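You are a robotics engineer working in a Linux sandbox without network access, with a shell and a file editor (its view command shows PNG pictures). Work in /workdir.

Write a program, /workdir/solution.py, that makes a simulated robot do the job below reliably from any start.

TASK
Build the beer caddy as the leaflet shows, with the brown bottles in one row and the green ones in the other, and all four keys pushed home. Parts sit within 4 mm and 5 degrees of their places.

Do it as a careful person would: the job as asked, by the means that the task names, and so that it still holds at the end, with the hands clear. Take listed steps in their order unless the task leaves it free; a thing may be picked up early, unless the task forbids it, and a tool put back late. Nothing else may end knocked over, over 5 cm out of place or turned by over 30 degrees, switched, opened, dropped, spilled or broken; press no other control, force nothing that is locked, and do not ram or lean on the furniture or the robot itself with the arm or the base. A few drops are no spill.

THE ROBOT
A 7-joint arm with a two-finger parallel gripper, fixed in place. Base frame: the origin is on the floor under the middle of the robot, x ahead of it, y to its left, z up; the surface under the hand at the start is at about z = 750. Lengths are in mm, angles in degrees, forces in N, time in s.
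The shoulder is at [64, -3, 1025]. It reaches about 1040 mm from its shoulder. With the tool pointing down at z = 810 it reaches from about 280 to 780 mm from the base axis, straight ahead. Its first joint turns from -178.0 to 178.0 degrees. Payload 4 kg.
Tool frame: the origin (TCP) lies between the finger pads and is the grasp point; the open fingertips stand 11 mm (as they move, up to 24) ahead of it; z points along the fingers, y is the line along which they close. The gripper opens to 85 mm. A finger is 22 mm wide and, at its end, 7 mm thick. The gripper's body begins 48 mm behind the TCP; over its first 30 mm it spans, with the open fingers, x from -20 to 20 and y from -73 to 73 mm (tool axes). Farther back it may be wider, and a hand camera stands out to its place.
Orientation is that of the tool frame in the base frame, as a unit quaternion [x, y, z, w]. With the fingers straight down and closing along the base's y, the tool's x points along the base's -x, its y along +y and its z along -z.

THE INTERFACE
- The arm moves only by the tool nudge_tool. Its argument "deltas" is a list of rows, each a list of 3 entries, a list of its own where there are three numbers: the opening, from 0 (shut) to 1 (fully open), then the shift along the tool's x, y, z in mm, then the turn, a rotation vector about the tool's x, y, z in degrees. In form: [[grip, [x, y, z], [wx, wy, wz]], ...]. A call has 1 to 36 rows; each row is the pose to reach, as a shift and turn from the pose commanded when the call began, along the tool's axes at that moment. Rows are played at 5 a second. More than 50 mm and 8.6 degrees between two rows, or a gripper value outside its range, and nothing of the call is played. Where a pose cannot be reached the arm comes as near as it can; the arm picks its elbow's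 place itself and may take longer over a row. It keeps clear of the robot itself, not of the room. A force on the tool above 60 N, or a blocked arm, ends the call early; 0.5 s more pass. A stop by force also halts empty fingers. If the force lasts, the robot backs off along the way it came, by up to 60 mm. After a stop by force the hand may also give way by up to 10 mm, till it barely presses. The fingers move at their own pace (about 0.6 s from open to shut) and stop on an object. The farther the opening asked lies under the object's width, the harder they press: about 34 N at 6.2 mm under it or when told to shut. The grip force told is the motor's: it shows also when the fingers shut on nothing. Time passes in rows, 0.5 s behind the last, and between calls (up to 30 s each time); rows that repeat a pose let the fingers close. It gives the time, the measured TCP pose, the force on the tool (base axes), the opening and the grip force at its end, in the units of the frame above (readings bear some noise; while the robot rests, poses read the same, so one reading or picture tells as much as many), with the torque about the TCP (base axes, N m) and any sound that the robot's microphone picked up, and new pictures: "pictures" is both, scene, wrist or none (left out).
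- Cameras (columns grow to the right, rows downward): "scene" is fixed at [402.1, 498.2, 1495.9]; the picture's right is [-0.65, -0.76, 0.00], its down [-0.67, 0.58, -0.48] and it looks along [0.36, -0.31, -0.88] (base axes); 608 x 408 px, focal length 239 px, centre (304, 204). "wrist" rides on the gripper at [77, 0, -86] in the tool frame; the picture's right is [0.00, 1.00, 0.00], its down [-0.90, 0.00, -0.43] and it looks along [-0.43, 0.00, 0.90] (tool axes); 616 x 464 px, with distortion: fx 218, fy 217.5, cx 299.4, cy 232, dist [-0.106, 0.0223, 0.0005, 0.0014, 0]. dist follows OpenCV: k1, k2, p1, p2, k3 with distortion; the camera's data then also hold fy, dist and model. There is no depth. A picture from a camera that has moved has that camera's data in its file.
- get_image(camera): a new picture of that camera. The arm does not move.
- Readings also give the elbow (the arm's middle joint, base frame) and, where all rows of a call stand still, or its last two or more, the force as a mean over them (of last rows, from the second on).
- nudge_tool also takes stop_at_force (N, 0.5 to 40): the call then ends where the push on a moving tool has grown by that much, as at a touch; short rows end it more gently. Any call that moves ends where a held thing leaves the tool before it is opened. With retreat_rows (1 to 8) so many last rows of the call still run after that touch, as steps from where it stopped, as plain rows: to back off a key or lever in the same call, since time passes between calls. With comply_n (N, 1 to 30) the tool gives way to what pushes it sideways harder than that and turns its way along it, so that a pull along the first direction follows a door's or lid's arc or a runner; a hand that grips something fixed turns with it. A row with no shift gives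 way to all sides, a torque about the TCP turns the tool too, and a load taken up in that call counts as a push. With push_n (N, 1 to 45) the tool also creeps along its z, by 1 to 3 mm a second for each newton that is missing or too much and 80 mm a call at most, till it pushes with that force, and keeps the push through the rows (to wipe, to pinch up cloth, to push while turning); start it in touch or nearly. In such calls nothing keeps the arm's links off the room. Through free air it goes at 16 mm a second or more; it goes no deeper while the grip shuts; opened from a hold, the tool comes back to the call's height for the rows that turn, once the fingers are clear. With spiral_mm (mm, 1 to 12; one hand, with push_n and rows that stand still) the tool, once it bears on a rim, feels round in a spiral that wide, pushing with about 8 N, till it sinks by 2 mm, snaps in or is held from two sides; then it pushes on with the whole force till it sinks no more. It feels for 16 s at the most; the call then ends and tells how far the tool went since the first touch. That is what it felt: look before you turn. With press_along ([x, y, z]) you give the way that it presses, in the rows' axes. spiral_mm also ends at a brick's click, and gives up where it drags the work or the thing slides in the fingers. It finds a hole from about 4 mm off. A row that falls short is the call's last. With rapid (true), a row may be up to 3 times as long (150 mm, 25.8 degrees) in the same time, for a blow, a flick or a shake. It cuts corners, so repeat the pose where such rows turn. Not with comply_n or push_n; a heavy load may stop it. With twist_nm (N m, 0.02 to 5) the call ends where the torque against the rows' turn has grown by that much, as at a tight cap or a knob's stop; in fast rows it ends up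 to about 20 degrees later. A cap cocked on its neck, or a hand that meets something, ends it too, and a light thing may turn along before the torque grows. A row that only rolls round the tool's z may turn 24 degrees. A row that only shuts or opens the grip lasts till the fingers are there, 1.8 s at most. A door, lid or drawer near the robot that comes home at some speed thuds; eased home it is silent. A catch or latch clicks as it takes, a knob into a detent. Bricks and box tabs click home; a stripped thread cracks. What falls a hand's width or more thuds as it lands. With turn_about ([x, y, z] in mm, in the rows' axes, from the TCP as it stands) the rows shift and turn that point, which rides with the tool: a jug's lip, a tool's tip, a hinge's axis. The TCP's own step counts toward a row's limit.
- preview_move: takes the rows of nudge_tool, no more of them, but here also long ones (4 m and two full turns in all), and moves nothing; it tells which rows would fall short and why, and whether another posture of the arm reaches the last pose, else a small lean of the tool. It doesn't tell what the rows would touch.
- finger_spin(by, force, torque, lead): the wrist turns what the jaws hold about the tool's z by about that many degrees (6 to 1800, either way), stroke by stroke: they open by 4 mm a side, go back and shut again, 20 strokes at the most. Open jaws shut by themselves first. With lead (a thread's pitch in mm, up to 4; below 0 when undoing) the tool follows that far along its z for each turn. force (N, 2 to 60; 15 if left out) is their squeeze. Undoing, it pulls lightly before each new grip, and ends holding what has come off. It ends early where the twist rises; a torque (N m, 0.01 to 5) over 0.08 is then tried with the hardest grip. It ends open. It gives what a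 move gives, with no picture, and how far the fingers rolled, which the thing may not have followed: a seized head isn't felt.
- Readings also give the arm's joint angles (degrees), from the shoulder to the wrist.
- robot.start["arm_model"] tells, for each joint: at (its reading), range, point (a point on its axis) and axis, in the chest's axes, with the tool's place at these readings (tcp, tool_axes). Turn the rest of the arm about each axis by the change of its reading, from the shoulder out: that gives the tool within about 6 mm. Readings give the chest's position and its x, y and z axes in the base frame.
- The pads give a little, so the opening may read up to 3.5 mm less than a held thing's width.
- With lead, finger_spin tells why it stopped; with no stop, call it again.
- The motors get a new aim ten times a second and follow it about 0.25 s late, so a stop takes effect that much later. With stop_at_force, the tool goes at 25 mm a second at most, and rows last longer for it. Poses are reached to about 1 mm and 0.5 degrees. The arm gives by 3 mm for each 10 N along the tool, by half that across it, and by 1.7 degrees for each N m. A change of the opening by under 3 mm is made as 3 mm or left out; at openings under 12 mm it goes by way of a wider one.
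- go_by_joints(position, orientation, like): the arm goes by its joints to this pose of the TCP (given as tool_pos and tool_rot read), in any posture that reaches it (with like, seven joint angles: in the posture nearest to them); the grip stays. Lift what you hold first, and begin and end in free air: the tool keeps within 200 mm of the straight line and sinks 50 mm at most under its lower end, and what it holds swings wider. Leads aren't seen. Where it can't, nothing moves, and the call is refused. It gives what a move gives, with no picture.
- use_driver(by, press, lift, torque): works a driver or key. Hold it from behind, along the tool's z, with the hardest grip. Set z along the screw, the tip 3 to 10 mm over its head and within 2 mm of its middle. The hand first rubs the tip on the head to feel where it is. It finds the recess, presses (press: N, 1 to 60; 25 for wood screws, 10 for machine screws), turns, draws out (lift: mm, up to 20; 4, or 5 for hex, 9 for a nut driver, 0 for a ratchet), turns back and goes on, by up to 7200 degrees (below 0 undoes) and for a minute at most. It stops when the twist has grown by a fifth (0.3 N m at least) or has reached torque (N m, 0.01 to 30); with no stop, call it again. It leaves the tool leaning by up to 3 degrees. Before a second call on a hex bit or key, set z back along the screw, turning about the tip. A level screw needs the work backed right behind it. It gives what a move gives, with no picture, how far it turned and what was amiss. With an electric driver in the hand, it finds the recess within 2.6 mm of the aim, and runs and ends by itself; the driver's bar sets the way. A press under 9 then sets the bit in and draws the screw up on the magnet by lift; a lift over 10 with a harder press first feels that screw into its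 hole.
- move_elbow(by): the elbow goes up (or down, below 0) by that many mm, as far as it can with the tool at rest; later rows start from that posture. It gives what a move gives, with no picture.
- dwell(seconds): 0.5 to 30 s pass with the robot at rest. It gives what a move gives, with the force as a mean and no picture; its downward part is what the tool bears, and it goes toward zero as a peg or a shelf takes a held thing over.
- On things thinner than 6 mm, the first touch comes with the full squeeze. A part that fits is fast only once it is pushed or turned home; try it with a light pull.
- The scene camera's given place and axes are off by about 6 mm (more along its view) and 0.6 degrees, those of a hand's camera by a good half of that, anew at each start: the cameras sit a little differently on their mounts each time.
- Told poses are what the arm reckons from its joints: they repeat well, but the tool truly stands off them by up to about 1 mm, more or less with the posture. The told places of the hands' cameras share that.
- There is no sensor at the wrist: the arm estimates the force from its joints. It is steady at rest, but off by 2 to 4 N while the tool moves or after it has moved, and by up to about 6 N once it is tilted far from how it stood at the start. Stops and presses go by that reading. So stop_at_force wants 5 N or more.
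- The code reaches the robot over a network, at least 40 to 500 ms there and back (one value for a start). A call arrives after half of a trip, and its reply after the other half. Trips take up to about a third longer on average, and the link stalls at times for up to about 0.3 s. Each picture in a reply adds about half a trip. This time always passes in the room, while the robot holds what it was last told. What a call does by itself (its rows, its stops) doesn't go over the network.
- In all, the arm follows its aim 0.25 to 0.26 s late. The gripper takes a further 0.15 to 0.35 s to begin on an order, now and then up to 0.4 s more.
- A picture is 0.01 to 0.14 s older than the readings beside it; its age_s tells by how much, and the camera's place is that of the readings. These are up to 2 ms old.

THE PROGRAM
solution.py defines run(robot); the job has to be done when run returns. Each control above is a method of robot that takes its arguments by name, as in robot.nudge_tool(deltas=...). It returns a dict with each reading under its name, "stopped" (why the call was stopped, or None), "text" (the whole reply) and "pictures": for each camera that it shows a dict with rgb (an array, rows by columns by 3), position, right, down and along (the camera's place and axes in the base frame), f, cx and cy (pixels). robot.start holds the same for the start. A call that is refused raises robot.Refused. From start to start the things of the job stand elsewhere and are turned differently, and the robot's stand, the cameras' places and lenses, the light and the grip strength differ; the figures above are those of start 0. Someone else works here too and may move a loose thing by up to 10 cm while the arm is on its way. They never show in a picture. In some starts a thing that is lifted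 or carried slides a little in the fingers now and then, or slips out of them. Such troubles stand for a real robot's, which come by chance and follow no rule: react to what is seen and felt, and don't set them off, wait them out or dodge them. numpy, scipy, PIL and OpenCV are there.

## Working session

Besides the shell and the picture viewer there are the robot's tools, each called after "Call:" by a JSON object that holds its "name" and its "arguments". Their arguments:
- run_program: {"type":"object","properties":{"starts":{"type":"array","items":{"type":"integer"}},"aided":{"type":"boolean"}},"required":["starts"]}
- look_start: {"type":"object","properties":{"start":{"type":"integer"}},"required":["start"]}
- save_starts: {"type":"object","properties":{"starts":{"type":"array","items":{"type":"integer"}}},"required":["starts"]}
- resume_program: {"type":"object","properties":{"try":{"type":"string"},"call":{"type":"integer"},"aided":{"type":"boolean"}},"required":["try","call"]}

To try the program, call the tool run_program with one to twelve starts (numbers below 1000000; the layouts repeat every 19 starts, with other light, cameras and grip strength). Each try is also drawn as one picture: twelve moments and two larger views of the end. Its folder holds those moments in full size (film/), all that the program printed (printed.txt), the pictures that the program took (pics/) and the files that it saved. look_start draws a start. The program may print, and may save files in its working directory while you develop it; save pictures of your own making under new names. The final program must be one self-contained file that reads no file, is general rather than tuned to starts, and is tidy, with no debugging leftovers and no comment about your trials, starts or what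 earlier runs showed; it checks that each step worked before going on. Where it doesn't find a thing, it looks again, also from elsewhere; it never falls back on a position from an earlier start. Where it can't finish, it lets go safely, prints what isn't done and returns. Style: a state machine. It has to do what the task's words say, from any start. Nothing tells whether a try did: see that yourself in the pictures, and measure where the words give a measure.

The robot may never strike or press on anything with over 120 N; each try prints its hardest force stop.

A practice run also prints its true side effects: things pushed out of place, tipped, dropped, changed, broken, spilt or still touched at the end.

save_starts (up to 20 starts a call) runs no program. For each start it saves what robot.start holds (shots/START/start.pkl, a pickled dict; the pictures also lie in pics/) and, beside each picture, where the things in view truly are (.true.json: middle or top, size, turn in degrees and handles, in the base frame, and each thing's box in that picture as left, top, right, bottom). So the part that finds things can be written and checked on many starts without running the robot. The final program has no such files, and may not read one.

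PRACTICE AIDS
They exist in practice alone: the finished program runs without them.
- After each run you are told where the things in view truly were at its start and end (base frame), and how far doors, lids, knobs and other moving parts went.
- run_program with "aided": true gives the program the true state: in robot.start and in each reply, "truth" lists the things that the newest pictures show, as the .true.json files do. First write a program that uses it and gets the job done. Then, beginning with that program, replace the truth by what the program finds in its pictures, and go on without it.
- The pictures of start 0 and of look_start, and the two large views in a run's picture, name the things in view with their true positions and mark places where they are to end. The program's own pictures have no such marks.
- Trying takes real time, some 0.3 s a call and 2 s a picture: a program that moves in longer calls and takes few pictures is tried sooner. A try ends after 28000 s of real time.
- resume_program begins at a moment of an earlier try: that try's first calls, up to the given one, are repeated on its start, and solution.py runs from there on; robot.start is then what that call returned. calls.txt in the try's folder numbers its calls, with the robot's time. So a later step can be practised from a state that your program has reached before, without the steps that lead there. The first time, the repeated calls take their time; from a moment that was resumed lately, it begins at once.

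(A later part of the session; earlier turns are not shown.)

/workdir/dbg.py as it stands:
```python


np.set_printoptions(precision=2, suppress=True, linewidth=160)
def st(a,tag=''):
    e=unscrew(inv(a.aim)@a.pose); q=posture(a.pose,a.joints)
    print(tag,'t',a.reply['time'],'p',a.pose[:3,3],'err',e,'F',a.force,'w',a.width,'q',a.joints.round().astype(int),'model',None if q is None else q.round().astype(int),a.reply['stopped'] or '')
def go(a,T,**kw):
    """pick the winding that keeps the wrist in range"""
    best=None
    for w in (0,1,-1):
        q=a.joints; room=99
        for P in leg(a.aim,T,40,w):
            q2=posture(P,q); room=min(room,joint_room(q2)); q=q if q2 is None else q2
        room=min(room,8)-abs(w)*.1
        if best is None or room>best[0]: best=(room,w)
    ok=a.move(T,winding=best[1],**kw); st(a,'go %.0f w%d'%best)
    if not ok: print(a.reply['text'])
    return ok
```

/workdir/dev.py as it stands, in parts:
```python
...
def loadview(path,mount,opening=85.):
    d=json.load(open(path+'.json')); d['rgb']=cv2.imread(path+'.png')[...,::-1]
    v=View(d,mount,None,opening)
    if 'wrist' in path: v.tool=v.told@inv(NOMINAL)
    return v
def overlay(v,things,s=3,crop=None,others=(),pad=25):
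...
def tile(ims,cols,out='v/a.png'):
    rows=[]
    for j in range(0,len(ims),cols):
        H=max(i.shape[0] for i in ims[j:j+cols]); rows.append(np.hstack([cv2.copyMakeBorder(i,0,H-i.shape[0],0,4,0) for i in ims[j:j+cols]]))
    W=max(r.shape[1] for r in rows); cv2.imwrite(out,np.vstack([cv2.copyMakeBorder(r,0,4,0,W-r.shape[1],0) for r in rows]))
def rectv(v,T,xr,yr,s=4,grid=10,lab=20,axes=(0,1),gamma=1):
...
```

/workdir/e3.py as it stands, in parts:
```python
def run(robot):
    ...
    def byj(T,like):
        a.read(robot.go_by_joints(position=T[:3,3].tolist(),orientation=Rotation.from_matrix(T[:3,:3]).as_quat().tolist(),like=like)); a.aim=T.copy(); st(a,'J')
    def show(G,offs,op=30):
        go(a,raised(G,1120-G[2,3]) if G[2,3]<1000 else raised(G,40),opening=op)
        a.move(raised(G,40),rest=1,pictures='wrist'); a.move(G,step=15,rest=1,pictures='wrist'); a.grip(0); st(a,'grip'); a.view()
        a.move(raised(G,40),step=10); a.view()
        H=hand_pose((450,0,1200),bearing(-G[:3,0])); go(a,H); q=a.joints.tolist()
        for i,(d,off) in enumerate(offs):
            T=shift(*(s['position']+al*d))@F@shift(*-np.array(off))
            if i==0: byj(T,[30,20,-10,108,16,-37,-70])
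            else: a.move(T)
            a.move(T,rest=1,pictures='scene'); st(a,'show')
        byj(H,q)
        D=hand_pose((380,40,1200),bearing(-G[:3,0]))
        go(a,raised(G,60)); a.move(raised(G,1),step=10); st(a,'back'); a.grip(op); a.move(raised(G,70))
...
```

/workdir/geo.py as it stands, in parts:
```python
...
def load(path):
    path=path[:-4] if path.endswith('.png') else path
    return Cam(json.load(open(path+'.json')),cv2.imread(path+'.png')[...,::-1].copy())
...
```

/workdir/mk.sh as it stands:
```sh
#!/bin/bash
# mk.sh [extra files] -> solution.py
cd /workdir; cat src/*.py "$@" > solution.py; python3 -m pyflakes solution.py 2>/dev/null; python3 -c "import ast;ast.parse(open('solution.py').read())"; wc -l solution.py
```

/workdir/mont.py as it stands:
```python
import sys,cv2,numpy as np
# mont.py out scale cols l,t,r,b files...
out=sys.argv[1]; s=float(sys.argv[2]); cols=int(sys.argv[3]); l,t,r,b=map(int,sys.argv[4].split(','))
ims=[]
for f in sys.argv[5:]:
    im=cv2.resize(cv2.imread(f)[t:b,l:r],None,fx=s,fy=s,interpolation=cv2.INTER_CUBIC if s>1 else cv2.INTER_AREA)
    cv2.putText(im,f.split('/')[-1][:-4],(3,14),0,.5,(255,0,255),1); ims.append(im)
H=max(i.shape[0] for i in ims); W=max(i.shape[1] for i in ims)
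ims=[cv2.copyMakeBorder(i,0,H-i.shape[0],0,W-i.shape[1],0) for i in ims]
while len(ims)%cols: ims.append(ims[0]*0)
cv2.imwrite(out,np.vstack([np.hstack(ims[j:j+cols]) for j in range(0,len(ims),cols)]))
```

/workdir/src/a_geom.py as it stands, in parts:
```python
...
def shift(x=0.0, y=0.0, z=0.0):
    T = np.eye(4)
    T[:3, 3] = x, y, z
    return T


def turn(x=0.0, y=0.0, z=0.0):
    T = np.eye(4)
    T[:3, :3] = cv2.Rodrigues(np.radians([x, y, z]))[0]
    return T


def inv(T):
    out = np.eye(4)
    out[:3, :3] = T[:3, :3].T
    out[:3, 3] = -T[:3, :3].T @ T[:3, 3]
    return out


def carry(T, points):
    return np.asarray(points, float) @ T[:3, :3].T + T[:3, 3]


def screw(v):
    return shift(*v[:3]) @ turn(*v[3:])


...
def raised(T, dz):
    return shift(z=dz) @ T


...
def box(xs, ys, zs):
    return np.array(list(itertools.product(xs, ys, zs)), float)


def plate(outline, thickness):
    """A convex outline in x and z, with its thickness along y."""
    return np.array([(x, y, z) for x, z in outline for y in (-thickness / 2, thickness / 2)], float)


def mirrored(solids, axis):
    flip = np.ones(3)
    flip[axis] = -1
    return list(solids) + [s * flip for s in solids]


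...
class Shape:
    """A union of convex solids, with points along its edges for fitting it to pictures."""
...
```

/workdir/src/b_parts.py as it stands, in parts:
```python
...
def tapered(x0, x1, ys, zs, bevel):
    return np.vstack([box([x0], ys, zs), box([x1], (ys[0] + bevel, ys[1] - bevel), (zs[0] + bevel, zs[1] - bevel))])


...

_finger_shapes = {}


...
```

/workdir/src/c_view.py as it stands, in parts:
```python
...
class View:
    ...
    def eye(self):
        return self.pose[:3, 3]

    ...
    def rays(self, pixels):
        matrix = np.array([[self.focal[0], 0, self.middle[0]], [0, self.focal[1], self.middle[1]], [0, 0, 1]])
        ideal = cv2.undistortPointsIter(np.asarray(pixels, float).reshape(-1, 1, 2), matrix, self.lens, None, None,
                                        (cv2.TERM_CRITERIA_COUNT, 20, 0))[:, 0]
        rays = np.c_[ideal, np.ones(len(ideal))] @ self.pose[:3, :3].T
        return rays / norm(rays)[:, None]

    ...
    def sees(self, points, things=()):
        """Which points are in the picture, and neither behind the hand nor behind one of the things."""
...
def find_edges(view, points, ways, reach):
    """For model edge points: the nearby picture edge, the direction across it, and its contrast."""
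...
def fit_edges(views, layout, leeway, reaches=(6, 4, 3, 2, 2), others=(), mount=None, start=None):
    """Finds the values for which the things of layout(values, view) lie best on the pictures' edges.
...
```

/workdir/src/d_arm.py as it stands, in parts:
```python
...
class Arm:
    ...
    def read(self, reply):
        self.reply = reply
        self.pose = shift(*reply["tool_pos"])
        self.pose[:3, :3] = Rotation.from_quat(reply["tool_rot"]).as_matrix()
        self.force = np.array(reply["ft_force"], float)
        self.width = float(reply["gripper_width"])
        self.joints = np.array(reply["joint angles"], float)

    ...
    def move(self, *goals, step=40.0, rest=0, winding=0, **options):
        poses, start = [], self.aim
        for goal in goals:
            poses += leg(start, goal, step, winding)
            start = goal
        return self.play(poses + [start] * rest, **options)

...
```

Call:
{"name": "run_program", "arguments": {"starts": [0], "aided": true}}

```text
start 0: the program crashed; ended at 15 s after 10 calls; force stops 0; side effects: caddy cross0 is still touched; picture: runs/004_start0/film.png
truly, at the start (base frame, mm): caddy floor middle [512.0, 131.0, 763.0], turned 25.0 degrees; caddy end middle [528.0, -338.0, 892.0], turned -95.0 degrees; caddy side middle [536.0, -250.0, 798.0], turned -5.0 degrees; short divider middle [468.0, -111.0, 788.0], turned -95.0 degrees; caddy end middle [532.0, -294.0, 892.0], turned -95.0 degrees; caddy side middle [540.0, -206.0, 798.0], turned -5.0 degrees; short divider middle [627.0, -125.0, 788.0], turned -95.0 degrees; long divider middle [544.0, -162.0, 790.0], turned -5.0 degrees; caddy handle middle [528.0, 377.0, 778.0], turned 1.0 degrees; wedge key middle [545.0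, 341.0, 780.0], turned 67.0 degrees; wedge key middle [439.0, 284.0, 772.0], turned -126.0 degrees; wedge key middle [448.0, 329.0, 780.0], turned 47.0 degrees; wedge key middle [717.0, 402.0, 772.0], turned -33.0 degrees; amber ale bottle middle [447.0, 447.0, 853.0], turned -144.0 degrees; amber ale bottle middle [527.0, 446.0, 853.0], turned -89.0 degrees; amber ale bottle middle [632.0, 448.0, 853.0], turned -89.0 degrees
truly, at the end (base frame, mm): caddy floor middle [512.0, 131.0, 763.0], turned 25.0 degrees; caddy end middle [528.0, -338.0, 892.0], turned -95.0 degrees; caddy side middle [536.0, -250.0, 798.0], turned -5.0 degrees; short divider middle [450.0, 0.0, 1167.0], turned -95.0 degrees; caddy end middle [532.0, -294.0, 892.0], turned -95.0 degrees; caddy side middle [540.0, -206.0, 798.0], turned -5.0 degrees; short divider middle [627.0, -125.0, 788.0], turned -95.0 degrees; long divider middle [544.0, -162.0, 790.0], turned -5.0 degrees; caddy handle middle [528.0, 377.0, 778.0], turned 1.0 degrees; wedge key middle [545.0, 341.0, 780.0], turned 67.0 degrees; wedge key middle [439.0, 284.0, 772.0], turned -126.0 degrees; wedge key middle [448.0, 329.0, 780.0], turned 47.0 degrees; wedge key middle [717.0, 402.0, 772.0], turned -33.0 degrees; amber ale bottle middle [447.0, 447.0, 853.0], turned -144.0 degrees; amber ale bottle middle [527.0, 446.0, 853.0], turned -89.0 degrees; amber ale bottle middle [632.0, 448.0, 853.0], turned -89.0 degrees
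go 8 w0 t 2.3 p [ 450.1   99.3 1150.4] err [-0.66 -0.26 -0.4  -0.14  0.21 -0.1 ] F [0.1 0.1 1. ] w 85.2 q [ 27  12  17  74  -4  94 110] model [ 14  12   0  74   0  94 106] 
go 8 w0 t 6.1 p [ 468.2 -111.  1120.5] err [ 0.2  -0.02 -0.5   0.22 -0.12  0.16] F [-2.3  0.9 -1.2] w 30.4 q [ 17  18  47  76 -13  91  23] model [-15  15   0  75   0  90  10] 
grip t 11.0 p [ 467.9 -111.   821.3] err [-0.1   0.01 -0.3   0.11 -0.    0.04] F [-1.3 -0.4  0.8] w 6.0 q [  9  36  36 110 -30  44  39] model [-15  33   0 109   0  38  10] 
go 8 w0 t 15.1 p [ 449.8    0.  1200.5] err [-0.2   0.02 -0.5   0.11 -0.    0.04] F [-1.  -1.3  1.6] w 6.0 q [ 33  13  47  66 -10 104   6] model [  0  12   0  65   0 103  -5] 
Traceback (most recent call last):
  File "solution.py", line 491, in run
    show(hand_pose((468,-111,821),-185),[(140,(0,0,33))])
    ~~~~^^^^^^^^^^^^^^^^^^^^^^^^^^^^^^^^^^^^^^^^^^^^^^^^^
  File "solution.py", line 484, in show
    if i==0: byj(T,[30,20,-10,108,16,-37,-70])
             ~~~^^^^^^^^^^^^^^^^^^^^^^^^^^^^^^
  File "solution.py", line 476, in byj
    a.read(robot.go_by_joints(position=T[:3,3].tolist(),orientation=Rotation.from_matrix(T[:3,:3]).as_quat().tolist(),like=like)); a.aim=T.copy(); st(a,'J')
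           ~~~~~~~~~~~~~~~~~~^^^^^^^^^^^^^^^^^^^^^^^^^^^^^^^^^^^^^^^^^^^^^^^^^^^^^^^^^^^^^^^^^^^^^^^^^^^^^^^^^^^^^^^^^^^^^^^^^^^
Refused: it found no way there; nothing moved
```

```bash
cd /workdir; python3 - <<'E'
s=open('e3.py').read()
s=s.replace("if i==0: byj(T,[30,20,-10,108,16,-37,-70])","if i==0: go(a,raised(T,-100)); a.move(T)")
s=s.replace("        byj(H,q)\n","        a.move(raised(T,-100)); go(a,H); a.read(robot.move_elbow(by=200)); st(a,'elbow'); print(a.reply['text'].split('\\n')[-1])\n")
open('e3.py','w').write(s)
E
./mk.sh dbg.py e3.py
```

```text
500 solution.py
```

Call:
{"name": "run_program", "arguments": {"starts": [0], "aided": true}}

```text
start 0: the program ran to its end; ended at 191 s after 98 calls; force stops 1, the hardest at 72 N; side effects: none; picture: runs/005_start0/film.png
truly, at the start (base frame, mm): caddy floor middle [512.0, 131.0, 763.0], turned 25.0 degrees; caddy end middle [528.0, -338.0, 892.0], turned -95.0 degrees; caddy side middle [536.0, -250.0, 798.0], turned -5.0 degrees; short divider middle [468.0, -111.0, 788.0], turned -95.0 degrees; caddy end middle [532.0, -294.0, 892.0], turned -95.0 degrees; caddy side middle [540.0, -206.0, 798.0], turned -5.0 degrees; short divider middle [627.0, -125.0, 788.0], turned -95.0 degrees; long divider middle [544.0, -162.0, 790.0], turned -5.0 degrees; caddy handle middle [528.0, 377.0, 778.0], turned 1.0 degrees; wedge key middle [545.0, 341.0, 780.0], turned 67.0 degrees; wedge key middle [439.0, 284.0, 772.0], turned -126.0 degrees; wedge key middle [448.0, 329.0, 780.0], turned 47.0 degrees; wedge key middle [717.0, 402.0, 772.0], turned -33.0 degrees; amber ale bottle middle [447.0, 447.0, 853.0], turned -144.0 degrees; amber ale bottle middle [527.0, 446.0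, 853.0], turned -89.0 degrees; amber ale bottle middle [632.0, 448.0, 853.0], turned -89.0 degrees
truly, at the end (base frame, mm): caddy floor middle [512.0, 131.0, 763.0], turned 25.0 degrees; caddy end middle [528.0, -337.0, 892.0], turned -95.0 degrees; caddy side middle [536.0, -249.0, 798.0], turned -5.0 degrees; short divider middle [468.0, -111.0, 788.0], turned -95.0 degrees; caddy end middle [532.0, -302.0, 914.0], turned -95.0 degrees; caddy side middle [540.0, -206.0, 798.0], turned -5.0 degrees; short divider middle [627.0, -125.0, 788.0], turned -95.0 degrees; long divider middle [544.0, -162.0, 790.0], turned -5.0 degrees; caddy handle middle [528.0, 377.0, 778.0], turned 1.0 degrees; wedge key middle [545.0, 341.0, 780.0], turned 67.0 degrees; wedge key middle [438.0, 283.0, 772.0], turned -126.0 degrees; wedge key middle [448.0, 329.0, 780.0], turned 47.0 degrees; wedge key middle [717.0, 402.0, 772.0], turned -33.0 degrees; amber ale bottle middle [447.0, 447.0, 853.0], turned -144.0 degrees; amber ale bottle middle [527.0, 446.0, 853.0], turned -89.0 degrees; amber ale bottle middle [632.0, 448.0, 853.0], turned -89.0 degrees
], 'size': [244.0, 9.0, 80.0], 'yaw': -5.0, 'tilt': 0, 'foot_top_z': [758.0, 838.0]}, {'name': 'short divider', 'centre': [468.0, -111.0, 788.0], 'size': [6.0, 124.0, 60.0], 'yaw': -95.0, 'tilt': 0, 'foot_top_z': [758.0, 818.0]}, {'name': 'caddy end', 'centre': [532.0, -302.0, 914.0], 'size': [12.0, 172.0, 268.0], 'yaw': -95.0, 'tilt': 0, 'foot_top_z': [780.0, 1048.0]}, {'name': 'caddy side', 'centre': [540.0, -206.0, 798.0], 'size': [244.0, 9.0, 80.0], 'yaw': -5.0, 'tilt': 0, 'foot_top_z': [758.0, 838.0]}, {'name': 'short divider', 'centre': [627.0, -125.0, 788.0], 'size': [6.0, 124.0, 60.0], 'yaw': -95.0, 'tilt': 0, 'foot_top_z':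 [758.0, 818.0]}, {'name': 'long divider', 'centre': [544.0, -162.0, 790.0], 'size': [190.0, 6.0, 65.0], 'yaw': -5.0, 'tilt': 0, 'foot_top_z': [758.0, 823.0]}, {'name': 'caddy handle', 'centre': [528.0, 377.0, 778.0], 'size': [272.0, 22.0, 16.0], 'yaw': 1.0, 'tilt': 0, 'foot_top_z': [770.0, 786.0]}, {'name': 'wedge key', 'centre': [545.0, 341.0, 780.0], 'size': [14.0, 22.0, 44.0], 'yaw': 67.0, 'tilt': 0, 'foot_top_z': [758.0, 802.0]}, {'name': 'wedge key', 'centre': [438.0, 283.0, 772.0], 'size': [14.0, 22.0, 44.0], 'yaw': -126.0, 'tilt': 0, 'foot_top_z': [750.0, 794.0]}, {'name': 'wedge key', 'centre': [448.0, 329.0, 780.0], 'size': [14.0, 22.0, 44.0], 'yaw': 47.0, 'tilt': 0, 'foot_top_z': [758.0, 802.0]}, {'name': 'amber ale bottle', 'centre': [447.0, 447.0, 853.0], 'size': [56.0, 55.0, 191.0], 'yaw': -144.0, 'tilt': 0, 'foot_top_z': [758.0, 949.0]}, {'name': 'amber ale bottle', 'centre': [527.0, 446.0, 853.0], 'size': [56.0, 55.0, 191.0], 'yaw': -89.0, 'tilt': 0, 'foot_top_z': [758.0, 949.0]}, {'name': 'amber ale bottle', 'centre': [632.0, 448.0, 853.0], 'size': [56.0, 55.0, 191.0], 'yaw': -89.0, 'tilt': 0, 'foot_top_z': [758.0, 949.0]}, {'name': 'pale ale bottle', 'centre': [399.0, 544.0, 853.0], 'size': [56.0, 55.0, 191.0], 'yaw': -117.0, 'tilt': 0, 'foot_top_z': [758.0, 949.0]}], 'pictures': {}}
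go 8 w0 t 185.8 p [ 449.3  101.7 1102.2] err [ 0.96 -1.57 -2.2  -0.05  0.1  -0.  ] F [-3.  -0.4  1.5] w 44.9 q [  5  13 -13  82   3  85  37] model [15 12  0 82  0 85 39] 
go -7 w0 t 188.7 p [ 447.9  101.3 1264.4] err [ -0.18  -2.46 135.6   -0.05   0.1   -0.  ] F [-2.1  0.3  1.7] w 44.9 q [ 14  17   0  45   0 118  40] model [ 15  17   0  45   0 118  39] 
go -7 w0 t 190.9 p [450.6 100.8 964.4] err [  1.     0.02 135.6   -0.     0.    -0.  ] F [-0.7 -0.9  1.6] w 44.9 q [ 13  18  -2 101   1  61  39] model [ 14  18   0 101   0  61  40]
```

```bash
cd /workdir; grep -v "^{" runs/005_start0/printed.txt | cut -c1-200 | tail -32;  grep "^{" runs/005_start0/printed.txt | cut -c1-900; ls runs/005_start0/pics/*.png | xargs -n1 basename | tr '\n' ' '; python3 mont.py v/a.png 1.25 2 0,0,608,408 $(ls runs/005_start0/pics/*scene.png | tail -n +2)
```

```text
go 3 w0 t 84.9 p [ 445.1  408.7 1229.2] err [ 0.67 -0.05  0.43 -0.09 -0.05  0.08] F [-4.7  0.4  1. ] w 8.8 q [  51    3    8  130 -171   44  112] model [  44    3    0  130 -172   43  113] 
show t 87.8 p [ 445.2  409.  1328.4] err [ 0.19  0.59  0.72 -0.03 -0.17  0.04] F [-5.5 -1.9  1. ] w 8.8 q [  51   -6    7  117 -167   22  107] model [  44   -5    0  117 -165   22  104] 
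go 8 w0 t 94.8 p [ 449.7   -1.7 1201.2] err [-0.15  1.72 -1.2  -0.01 -0.23  0.39] F [-0.8  0.5  0.1] w 8.8 q [ 22  12  32  66  -6 104   2] model [  0  12   0  65   0 104  -5] 
elbow t 95.7 p [ 449.9    0.1 1200.8] err [-0.11 -0.09 -0.8  -0.01 -0.34  0.16] F [-0.8 -0.5 -0.8] w 8.8 q [ 23  12  32  66  -7 104   2] model [  0  12   0  65   0 104  -5] 
chest axes: [[1.0, 0.0, 0.0], [0.0, 1.0, 0.0], [0.0, 0.0, 1.0]]
go 8 w0 t 98.3 p [ 540.  -205.8  898.5] err [-0.02 -0.2  -0.5   0.1  -0.35  0.16] F [-0.7 -0.6  0.9] w 8.8 q [ -5  39  32  84 -22  64  36] model [-23  37   0  83   0  61  18] 
back t 100.1 p [ 539.7 -205.9  839.2] err [-0.31 -0.07 -0.2  -0.01 -0.34  0.16] F [-1.2  0.5  0.8] w 8.8 q [ -6  43  29  88 -24  56  37] model [-23  41   0  87   0  52  18] 
go 8 w0 t 105.4 p [ 532.6 -293.3 1061.3] err [ 0.54 -0.75 -0.3  -0.11  0.12  0.16] F [-2.6 -0.1  2.5] w 30.0 q [-17  37  33  56 -19  92  39] model [-32  35   0  55   0  90  27] 
grip t 109.9 p [ 531.8 -294.  1021.5] err [-0.2   0.02 -0.5  -0.11  0.    0.16] F [-1.4 -0.2  0.7] w 11.5 q [-16  37  34  62 -20  86  40] model [-32  35   0  61   0  83  27] 
go 8 w0 t 114.2 p [ 449.7    0.2 1200.2] err [-0.32 -0.17 -0.2  -0.11  0.    0.16] F [-1.5 -2.  -3.2] w 11.5 q [ 22  12  30  66  -6 104   1] model [  0  11   0  65   0 103  -5] 
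go 5 w0 t 119.8 p [ 434.6  389.7 1220.2] err [ 0.33 -0.   -0.81 -0.03 -0.17  0.04] F [-2.7 -0.6 -0.2] w 11.5 q [  47    2    5  134 -169   46  111] model [  42    2    0  134 -170   46  111] 
show t 122.8 p [ 435.2  390.6 1320.2] err [ 0.21 -0.07  0.27 -0.03 -0.17  0.04] F [-4.7  0.3  0.1] w 11.5 q [  47   -8    4  121 -163   23  103] model [  42   -8    0  120 -162   24  102] 
show t 126.1 p [ 332.3  293.7 1347.2] err [ 0.39 -0.68 -0.34 -0.12 -0.24  0.06] F [-2.3  1.9 -0.6] w 11.5 q [  48  -32    3  128 -150    7   90] model [  40  -32    0  128 -123   11   62] 
go 6 w0 t 133.6 p [ 450.4   -0.3 1199.6] err [ 0.42  0.26  0.4  -0.01 -0.23  0.16] F [-2.  -0.2 -0.4] w 11.5 q [ 15  12  21  66  -4 104  -1] model [  0  12   0  65   0 103  -5] 
elbow t 134.4 p [ 450.3   -0.2 1199.9] err [ 0.32  0.17  0.1  -0.   -0.11  0.16] F [-2.1 -0.2 -0.3] w 11.5 q [ 15  12  21  66  -4 104  -1] model [  0  12   0  65   0 103  -5] 
chest axes: [[1.0, 0.0, 0.0], [0.0, 1.0, 0.0], [0.0, 0.0, 1.0]]
go 8 w0 t 136.9 p [ 527.1 -296.4 1097.4] err [ -4.67   2.82 -16.4    0.82   0.31  -0.19] F [-9.7  0.2 23.5] w 13.2 q [-22  36  27  49 -16  98  37] model [-33  35   0  48  -1  97  28] 
back t 138.3 p [ 529.4 -302.2 1093. ] err [0. 0. 0. 0. 0. 0.] F [-2.6  0.  -2. ] w 11.5 q [-22  36  26  49 -16  97  37] model [-33  35   0  49  -1  96  28] stopped in row 5: the force on the tool pass
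go 8 w0 t 143.2 p [ 449.2  101.6 1151.7] err [-0.94 -1.52 -1.7  -0.1   0.35 -0.19] F [-0.8 -1.3 -0.4] w 30.0 q [ 25  12  14  74  -3  94 -16] model [ 15  12   0  74   0  94 -20] 
go 8 w0 t 145.4 p [ 437.8  285.2 1121.3] err [ 0.27 -1.68 -1.3  -0.41 -0.21 -0.26] F [ 0.2 -1.5  0.2] w 44.9 q [38 22  2 65  0 93 18] model [37 22  0 65  0 93 17] 
grip t 152.0 p [438.9 285.2 801.1] err [ 0.91 -0.79 -2.1  -0.46 -0.11 -0.1 ] F [-0.9 -1.   0.9] w 22.1 q [ 38  40   1 100   0  41  18] model [ 37  40   0 100   1  41  16] 
go 8 w0 t 158.2 p [ 449.3    1.3 1202.2] err [ 0.64 -1.33 -2.2  -0.36 -0.05 -0.1 ] F [ 0.  -1.8 -0.3] w 22.1 q [  6  11   9  65  -1 103  56] model [  0  11   0  65   0 103  54] 
go -18 w0 t 163.9 p [ 412.9  448.2 1318. ] err [-1.16 -2.04 -0.75  0.09 -0.11 -0.1 ] F [-2.1 -0.3  3.9] w 22.1 q [ -22   -7  -68  116 -171   24  103] model [  55   -4    0  117 -193   24  131] 
show t 166.9 p [ 412.6  448.8 1417.7] err [-1.85 -2.07 -0.5   0.09 -0.11 -0.1 ] F [-5.4 -0.8  2.2] w 22.1 q [   8   -8  -39  101 -148    5   81] model [  55   -7    0  102 -231    7  169] 
go 8 w0 t 173.4 p [ 448.8    0.4 1201.7] err [-0.38 -1.21 -1.7  -0.1  -0.31  0.1 ] F [ 0.  -0.7  0.5] w 22.1 q [ -3  12  -5  65   1 104  53] model [  0  11   0  65   0 104  54] 
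elbow t 174.3 p [ 448.7    1.2 1201.4] err [ 0.21 -1.76 -1.4  -0.05 -0.15 -0.  ] F [ 0.5 -1.1  0.6] w 22.1 q [ -3  12  -5  65   1 104  53] model [  0  11   0  65   0 104  54] 
stops so far: 1, the hardest at 72 N
go 8 w0 t 178.0 p [439.2 284.3 860.8] err [ 0.36 -0.01 -1.8  -0.05 -0.15 -0.  ] F [-1.2 -1.8  0.4] w 22.1 q [ 28  35 -14  96  10  50   8] model [37 34  0 96  0 50 17] 
back t 179.8 p [438.6 284.3 801.9] err [ 0.01 -0.5  -1.9  -0.05 -0.15 -0.  ] F [-1.3  1.1  2.3] w 22.1 q [ 29  40 -12  99  12  42   7] model [37 40  0 99  0 41 17] 
go 8 w0 t 185.8 p [ 449.3  101.7 1102.2] err [ 0.96 -1.57 -2.2  -0.05  0.1  -0.  ] F [-3.  -0.4  1.5] w 44.9 q [  5  13 -13  82   3  85  37] model [15 12  0 82  0 85 39] 
go -7 w0 t 188.7 p [ 447.9  101.3 1264.4] err [ -0.18  -2.46 135.6   -0.05   0.1   -0.  ] F [-2.1  0.3  1.7] w 44.9 q [ 14  17   0  45   0 118  40] model [ 15  17   0  45   0 118  39] 
go -7 w0 t 190.9 p [450.6 100.8 964.4] err [  1.     0.02 135.6   -0.     0.    -0.  ] F [-0.7 -0.9  1.6] w 44.9 q [ 13  18  -2 101   1  61  39] model [ 14  18   0 101   0  61  40] 
{'stopped': None, 'text': 'would fall short: row 2 (row 2: joint 4 at its end (1 is at the shoulder); short by 478.0 mm and 0.0 degrees; no clear posture reaches the last pose from here)', 'would fall short': 'row 2 (row 2: joint 4 at its end (1 is at the shoulder); short by 478.0 mm and 0.0 degrees; no clear posture reaches the last pose from here)', 'truth': [{'name': 'caddy floor', 'centre': [512.0, 131.0, 763.0], 'size': [272.0, 124.0, 26.0], 'yaw': 25.0, 'tilt': 0, 'foot_top_z': [750.0, 776.0]}, {'name': 'caddy end', 'centre': [528.0, -337.0, 892.0], 'size': [12.0, 172.0, 268.0], 'yaw': -95.0, 'tilt': 0, 'foot_top_z': [758.0, 1026.0]}, {'name': 'caddy side', 'centre': [536.0, -249.0, 798.0], 'size': [244.0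, 9.0, 80.0], 'yaw': -5.0, 'tilt': 0, 'foot_top_z': [758.0, 838.0]}, {'name': 'short divider', 'centre': [468.0, -111.0, 788.0], 'size': [6.0, 124.0, 60.0], 'yaw': -95.0, 'tilt': 0
000_scene.png 000_wrist.png 004_wrist.png 005_wrist.png 007_wrist.png 010_wrist.png 015_scene.png 026_wrist.png 028_wrist.png 030_wrist.png 032_wrist.png 038_scene.png 049_wrist.png 051_wrist.png 053_wrist.png 055_wrist.png 061_scene.png 073_wrist.png 074_wrist.png 076_wrist.png 079_wrist.png 084_scene.png 086_scene.png 098_wrist.png 099_wrist.png 102_wrist.png 104_wrist.png 109_scene.png 
```

View /workdir/v/a.png

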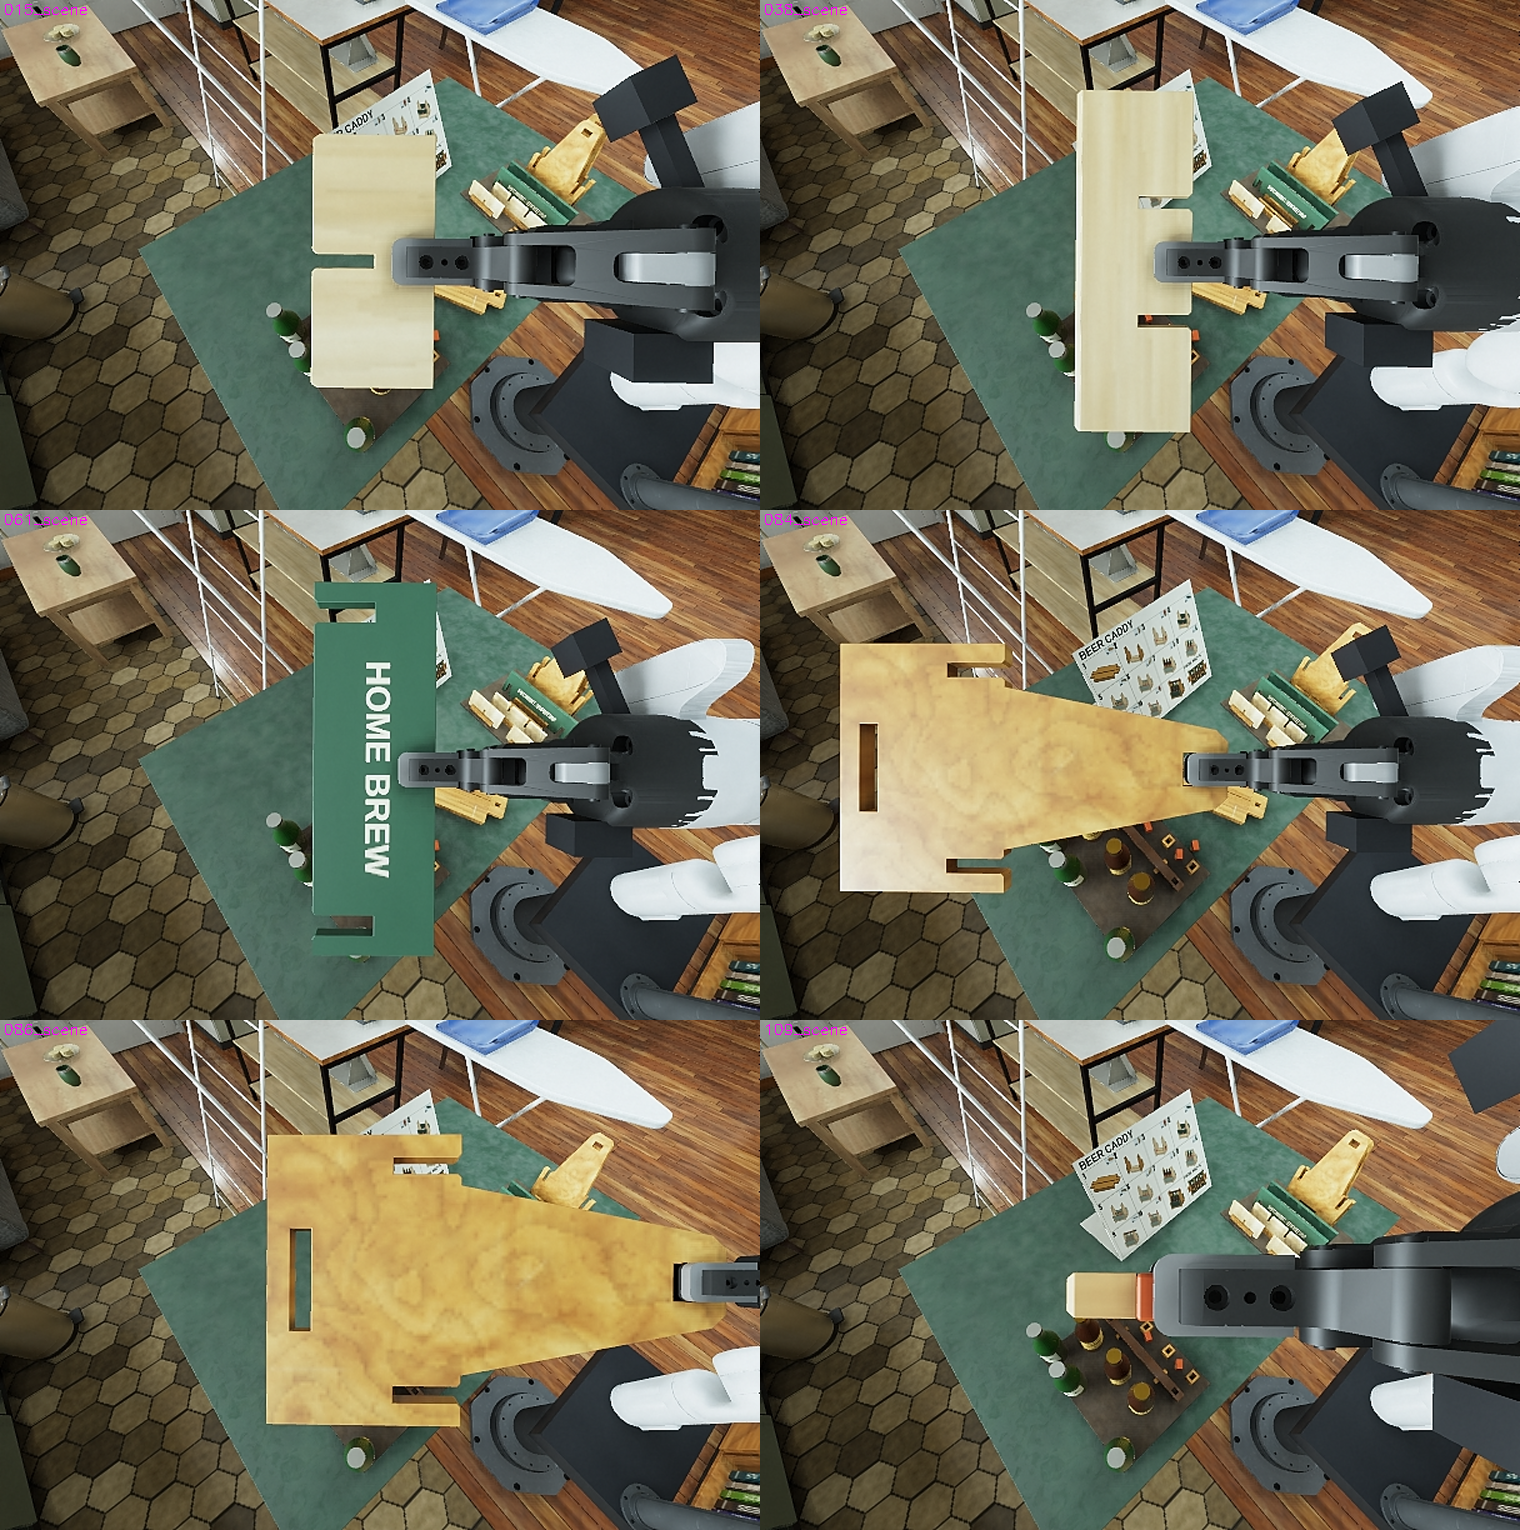

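```bash
cd /workdir; cat > t2.py <<'E'
from dev import *
s=pickle.load(open('shots/0/start.pkl','rb'))['pictures']['scene']
al,ri=s['along'],s['right']; z=-ri; F=np.eye(4); F[:3,:3]=np.array([np.cross(al,z),al,z]).T; u,_,vt=np.linalg.svd(F[:3,:3]); F[:3,:3]=u@vt
def fr(d,off,h,th): return shift(*(s['position']+al*d))@F@shift(*-np.array(off))@shift(0,-th/2,h)@turn(y=180)
M=np.eye(4); P='runs/005_start0/pics/'
L={'015':fr(140,(0,0,33),63,6),'038':fr(160,(0,0,35),68,6),'061':fr(190,(0,0,40),80,9),'086':fr(170,(0,0,200),263,12),'084':fr(200,(0,0,60),263,12),'109':fr(90,(0,0,30),49,10)}
V={k:loadview(P+k+'_scene',M) for k in L}
if __name__=='__main__':
  tile([rectv(V['086'],L['086'],(-95,40),(-8,280),5,5,10,(0,2)),np.vstack([rectv(V['061'],L['061'],(-130,-60),(-8,88),6,5,10,(0,2)),rectv(V['038'],L['038'],(-90,-20),(-8,72),6,5,10,(0,2))]),np.vstack([rectv(V['015'],L['015'],(-70,10),(-8,68),6,5,10,(0,2)),rectv(V['109'],L['109'],(-20,20),(-8,35),12,5,5,(0,2)),rectv(V['084'],L['084'],(-40,40),(220,280),6,5,10,(0,2))])],3)
E
python3 t2.py
```

```text
(no output)
```

View /workdir/v/a.png

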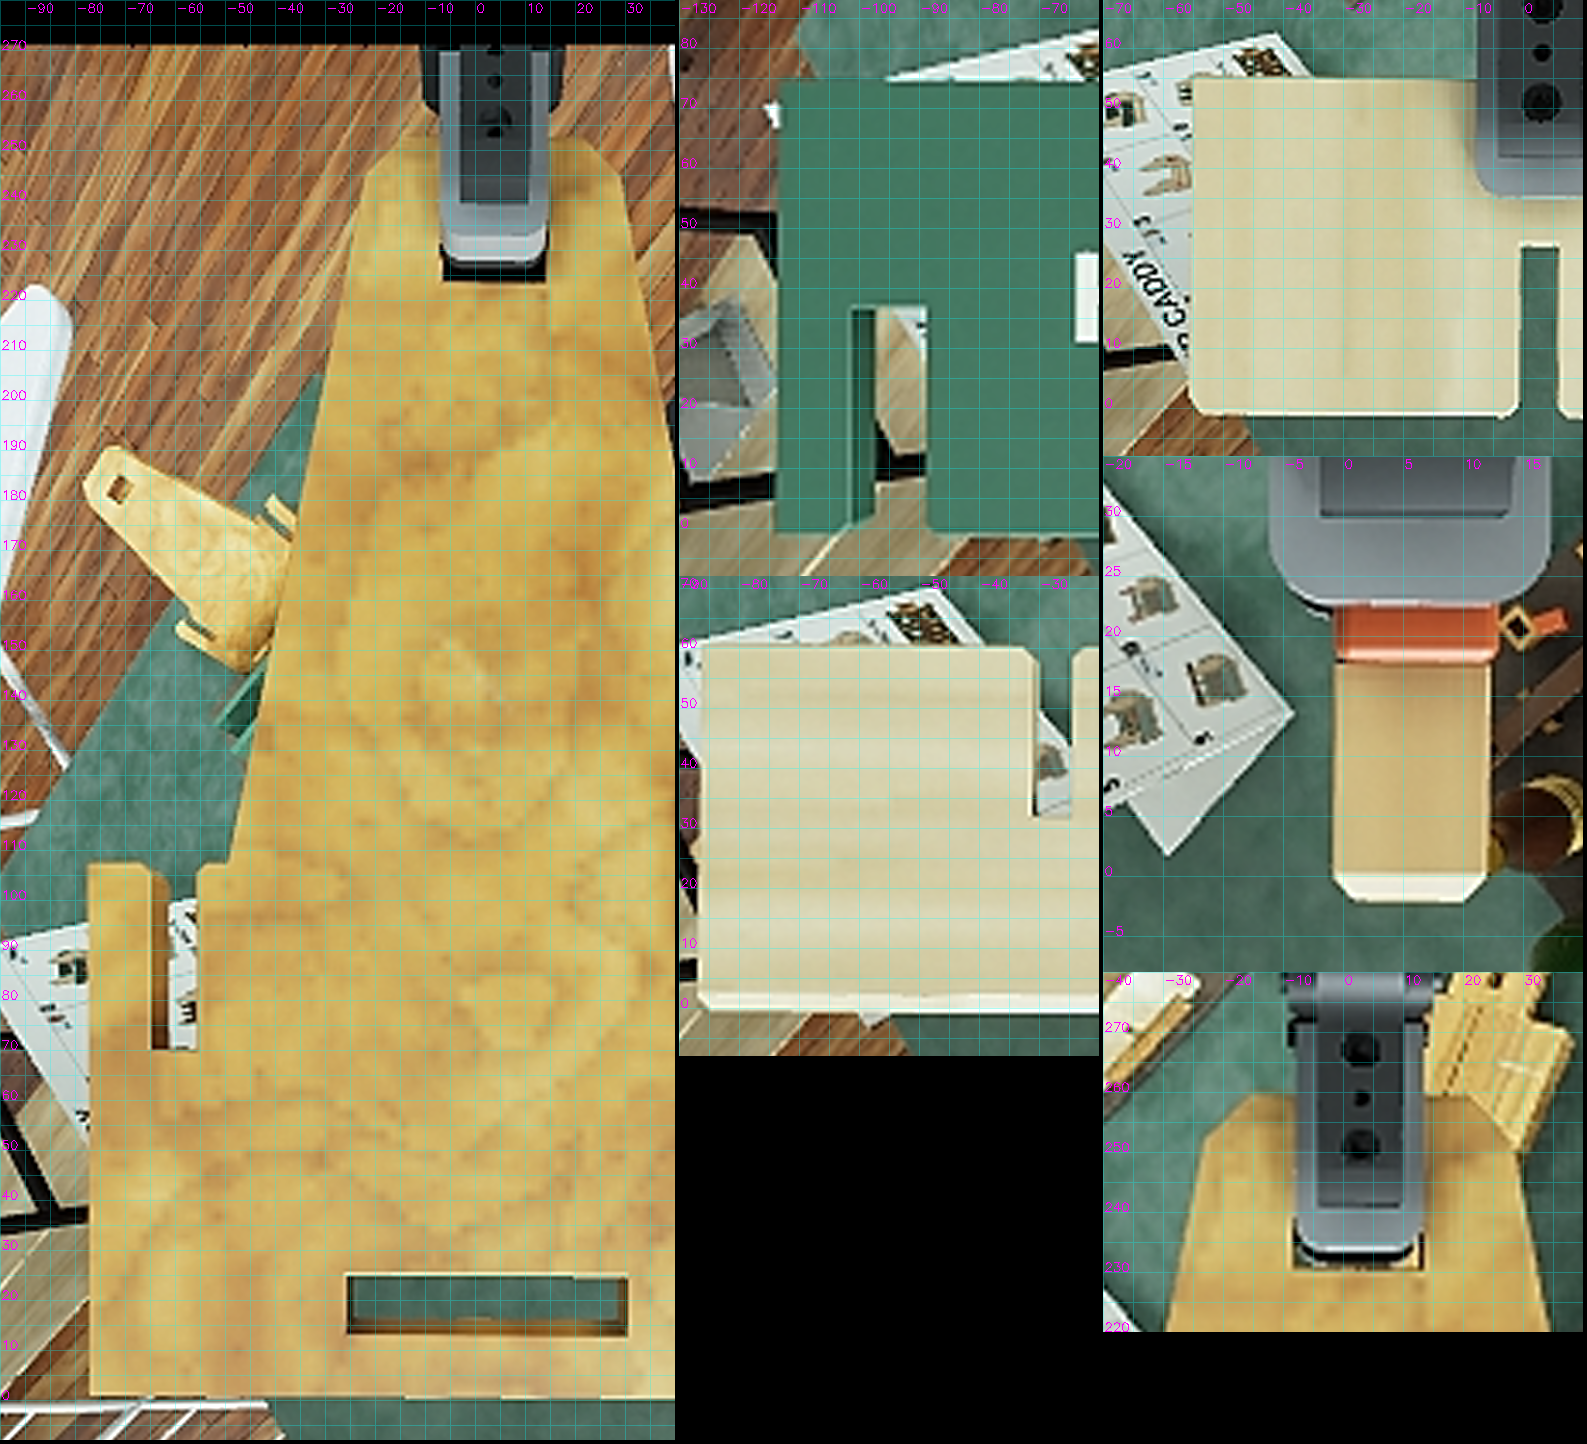

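```bash
cd /workdir; python3 - <<'E'
s=open('src/b_parts.py').read()
s=s.replace('''_finger_shapes = {}
''','''END = Shape(
    [box((-30.5, 30.5), (-6, 6), (0, 13.5)), box((-30.5, 30.5), (-6, 6), (26.5, 75))]
    + mirrored([box((30.5, 86), (-6, 6), (0, 75)),
                plate([(73, 75), (86, 75), (86, 115), (75, 115), (73, 113)], 12),
                plate([(0, 75), (63, 75), (63, 113), (61, 115), (0, 115)], 12),
                plate([(11.5, 115), (56, 115), (27, 260), (19, 268), (11.5, 268)], 12)], 0)
    + [box((-11.5, 11.5), (-6, 6), (115, 238)), box((-11.5, 11.5), (-6, 6), (255, 268))])
SIDE = Shape([box((-122, 122), (-4.5, 4.5), (40, 80)), box((-95.5, 95.5), (-4.5, 4.5), (0, 40))]
             + mirrored([box((108.5, 122), (-4.5, 4.5), (0, 40))], 0))
LONG = Shape([np.vstack([box((-95, 95), (-3, 3), (3, 35)), box((-93, 93), (-1.5, 1.5), [0])]),
              plate([(-28.5, 35), (28.5, 35), (28.5, 63), (26.5, 65), (-26.5, 65), (-28.5, 63)], 6)]
             + mirrored([plate([(35.5, 35), (95, 35), (95, 65), (37.5, 65), (35.5, 63)], 6)], 0))
SHORT = Shape([box((-62, 62), (-3, 3), (30, 60))]
              + mirrored([plate([(3.5, 30), (62, 30), (62, 2), (60, 0), (5.5, 0), (3.5, 2)], 6)], 0))
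HANDLE = Shape([box((-108, 108), (-11, 11), (0, 16))]
               + mirrored([box((108, 123), (5.5, 11), (0, 16)), box((108, 123), (-11, -5.5), (0, 16)),
                           box((123, 133), (-11, 11), (0, 16)), tapered(133, 136, (-11, 11), (0, 16), 2)], 0))
KEY = Shape([np.vstack([box((-7, 7), (-5, 5), (2.5, 22)), box((-5, 5), (-3, 3), [0])]),
             box((-7, 7), (-11, 11), (22, 44))], 2.0)

_finger_shapes = {}
''')
open('src/b_parts.py','w').write(s)
E
cat > t3.py <<'E'
from t2 import *
ims=[]
for k,sh in (('086',END),('061',SIDE),('038',LONG),('015',SHORT)):
    v=V[k]; T=L[k]@shift(2.5,13 if k!='015' else 11,0)@shift(0,0,-3)
    if k=='086': T=T@shift(0,3,-4)
    f=fit_edges([v],lambda x,v:[(sh,T@screw(x))],[10,10,10,1,1,1],(14,10,8,6,4,3,2,2)); T=T@screw(f.values)
    print(k,f.values,f.share)
    # in-plane offsets of the front-face edges
    P=carry(T,sh.points); ok=v.sees(P,[(sh,T)])&(sh.points[:,1]<0)&(np.abs(sh.ways[:,1])<.1)
    tgt,ac,con=find_edges(v,P[ok],sh.ways[ok]@T[:3,:3].T,3)
    r=v.rays(tgt); e=carry(inv(T),v.eye); r=r@T[:3,:3]; Q=e+r*((sh.points[ok][:,1]-e[1])/r[:,1])[:,None]
    g={}
    for p,w,q in zip(sh.points[ok],sh.ways[ok],Q):
        if abs(w[0])>.99: g.setdefault(('z',round(p[2],1)),[]).append(q[2])
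        elif abs(w[2])>.99: g.setdefault(('x',round(p[0],1)),[]).append(q[0])
        else: g.setdefault(('s',np.sign(p[0])*(1+(p[2]>190))),[]).append((q-p)[0])
    print(' '.join('%s%g:%.2f(%d)'%(a,b,np.median(x),len(x)) for (a,b),x in sorted(g.items())))
    ims.append(overlay(v,[(sh,T)],2,pad=6))
tile(ims,4)
E
python3 t3.py; P=runs/005_start0/pics; python3 mont.py v/b.png 1.6 3 150,0,450,400 $P/030_wrist.png $P/055_wrist.png $P/073_wrist.png $P/079_wrist.png $P/007_wrist.png $P/104_wrist.png
```

```text
086 [-0.21  3.89  2.36  0.98  0.31  0.04] 0.9107883817427386
s-2:-0.05(27) s-1:-0.02(25) s1:0.02(25) s2:0.02(27) x-86:-85.97(38) x-73:-72.43(12) x-63:-62.77(12) x-30.5:-30.24(4) x-11.5:-11.17(6) x11.5:11.31(6) x30.5:30.63(4) x63:62.61(12) x73:72.76(12) x86:86.02(38) z0:-0.02(56) z13.5:13.58(20) z26.5:26.44(20) z75:75.05(6) z115:114.99(10) z238:237.98(7) z255:254.34(7) z268:268.00(11)
061 [-0.1   0.54 -1.34 -0.45  0.46  0.28] 0.890728476821192
x-122:-121.87(26) x-108.5:-108.47(13) x-95.5:-95.63(13) x95.5:95.47(13) x108.5:108.53(13) x122:121.87(26) z0:0.09(71) z40:39.94(10) z80:80.02(81)
038 [ 1.39 -0.94 -0.4  -0.12  0.57  1.11] 0.8227848101265823
x-95:-95.03(20) x-35.5:-36.14(9) x-28.5:-30.32(9) x28.5:28.72(9) x35.5:35.74(9) x95:94.81(20) z0:-0.03(62) z35:34.74(4) z65:65.05(55)
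015 [ 0.19  1.25 -0.66  0.12  0.54  0.23] 0.9375
x-62:-62.04(19) x-3.5:-3.47(9) x3.5:3.36(9) x62:61.98(19) z0:-0.02(36) z30:30.35(3) z60:59.98(41)
```

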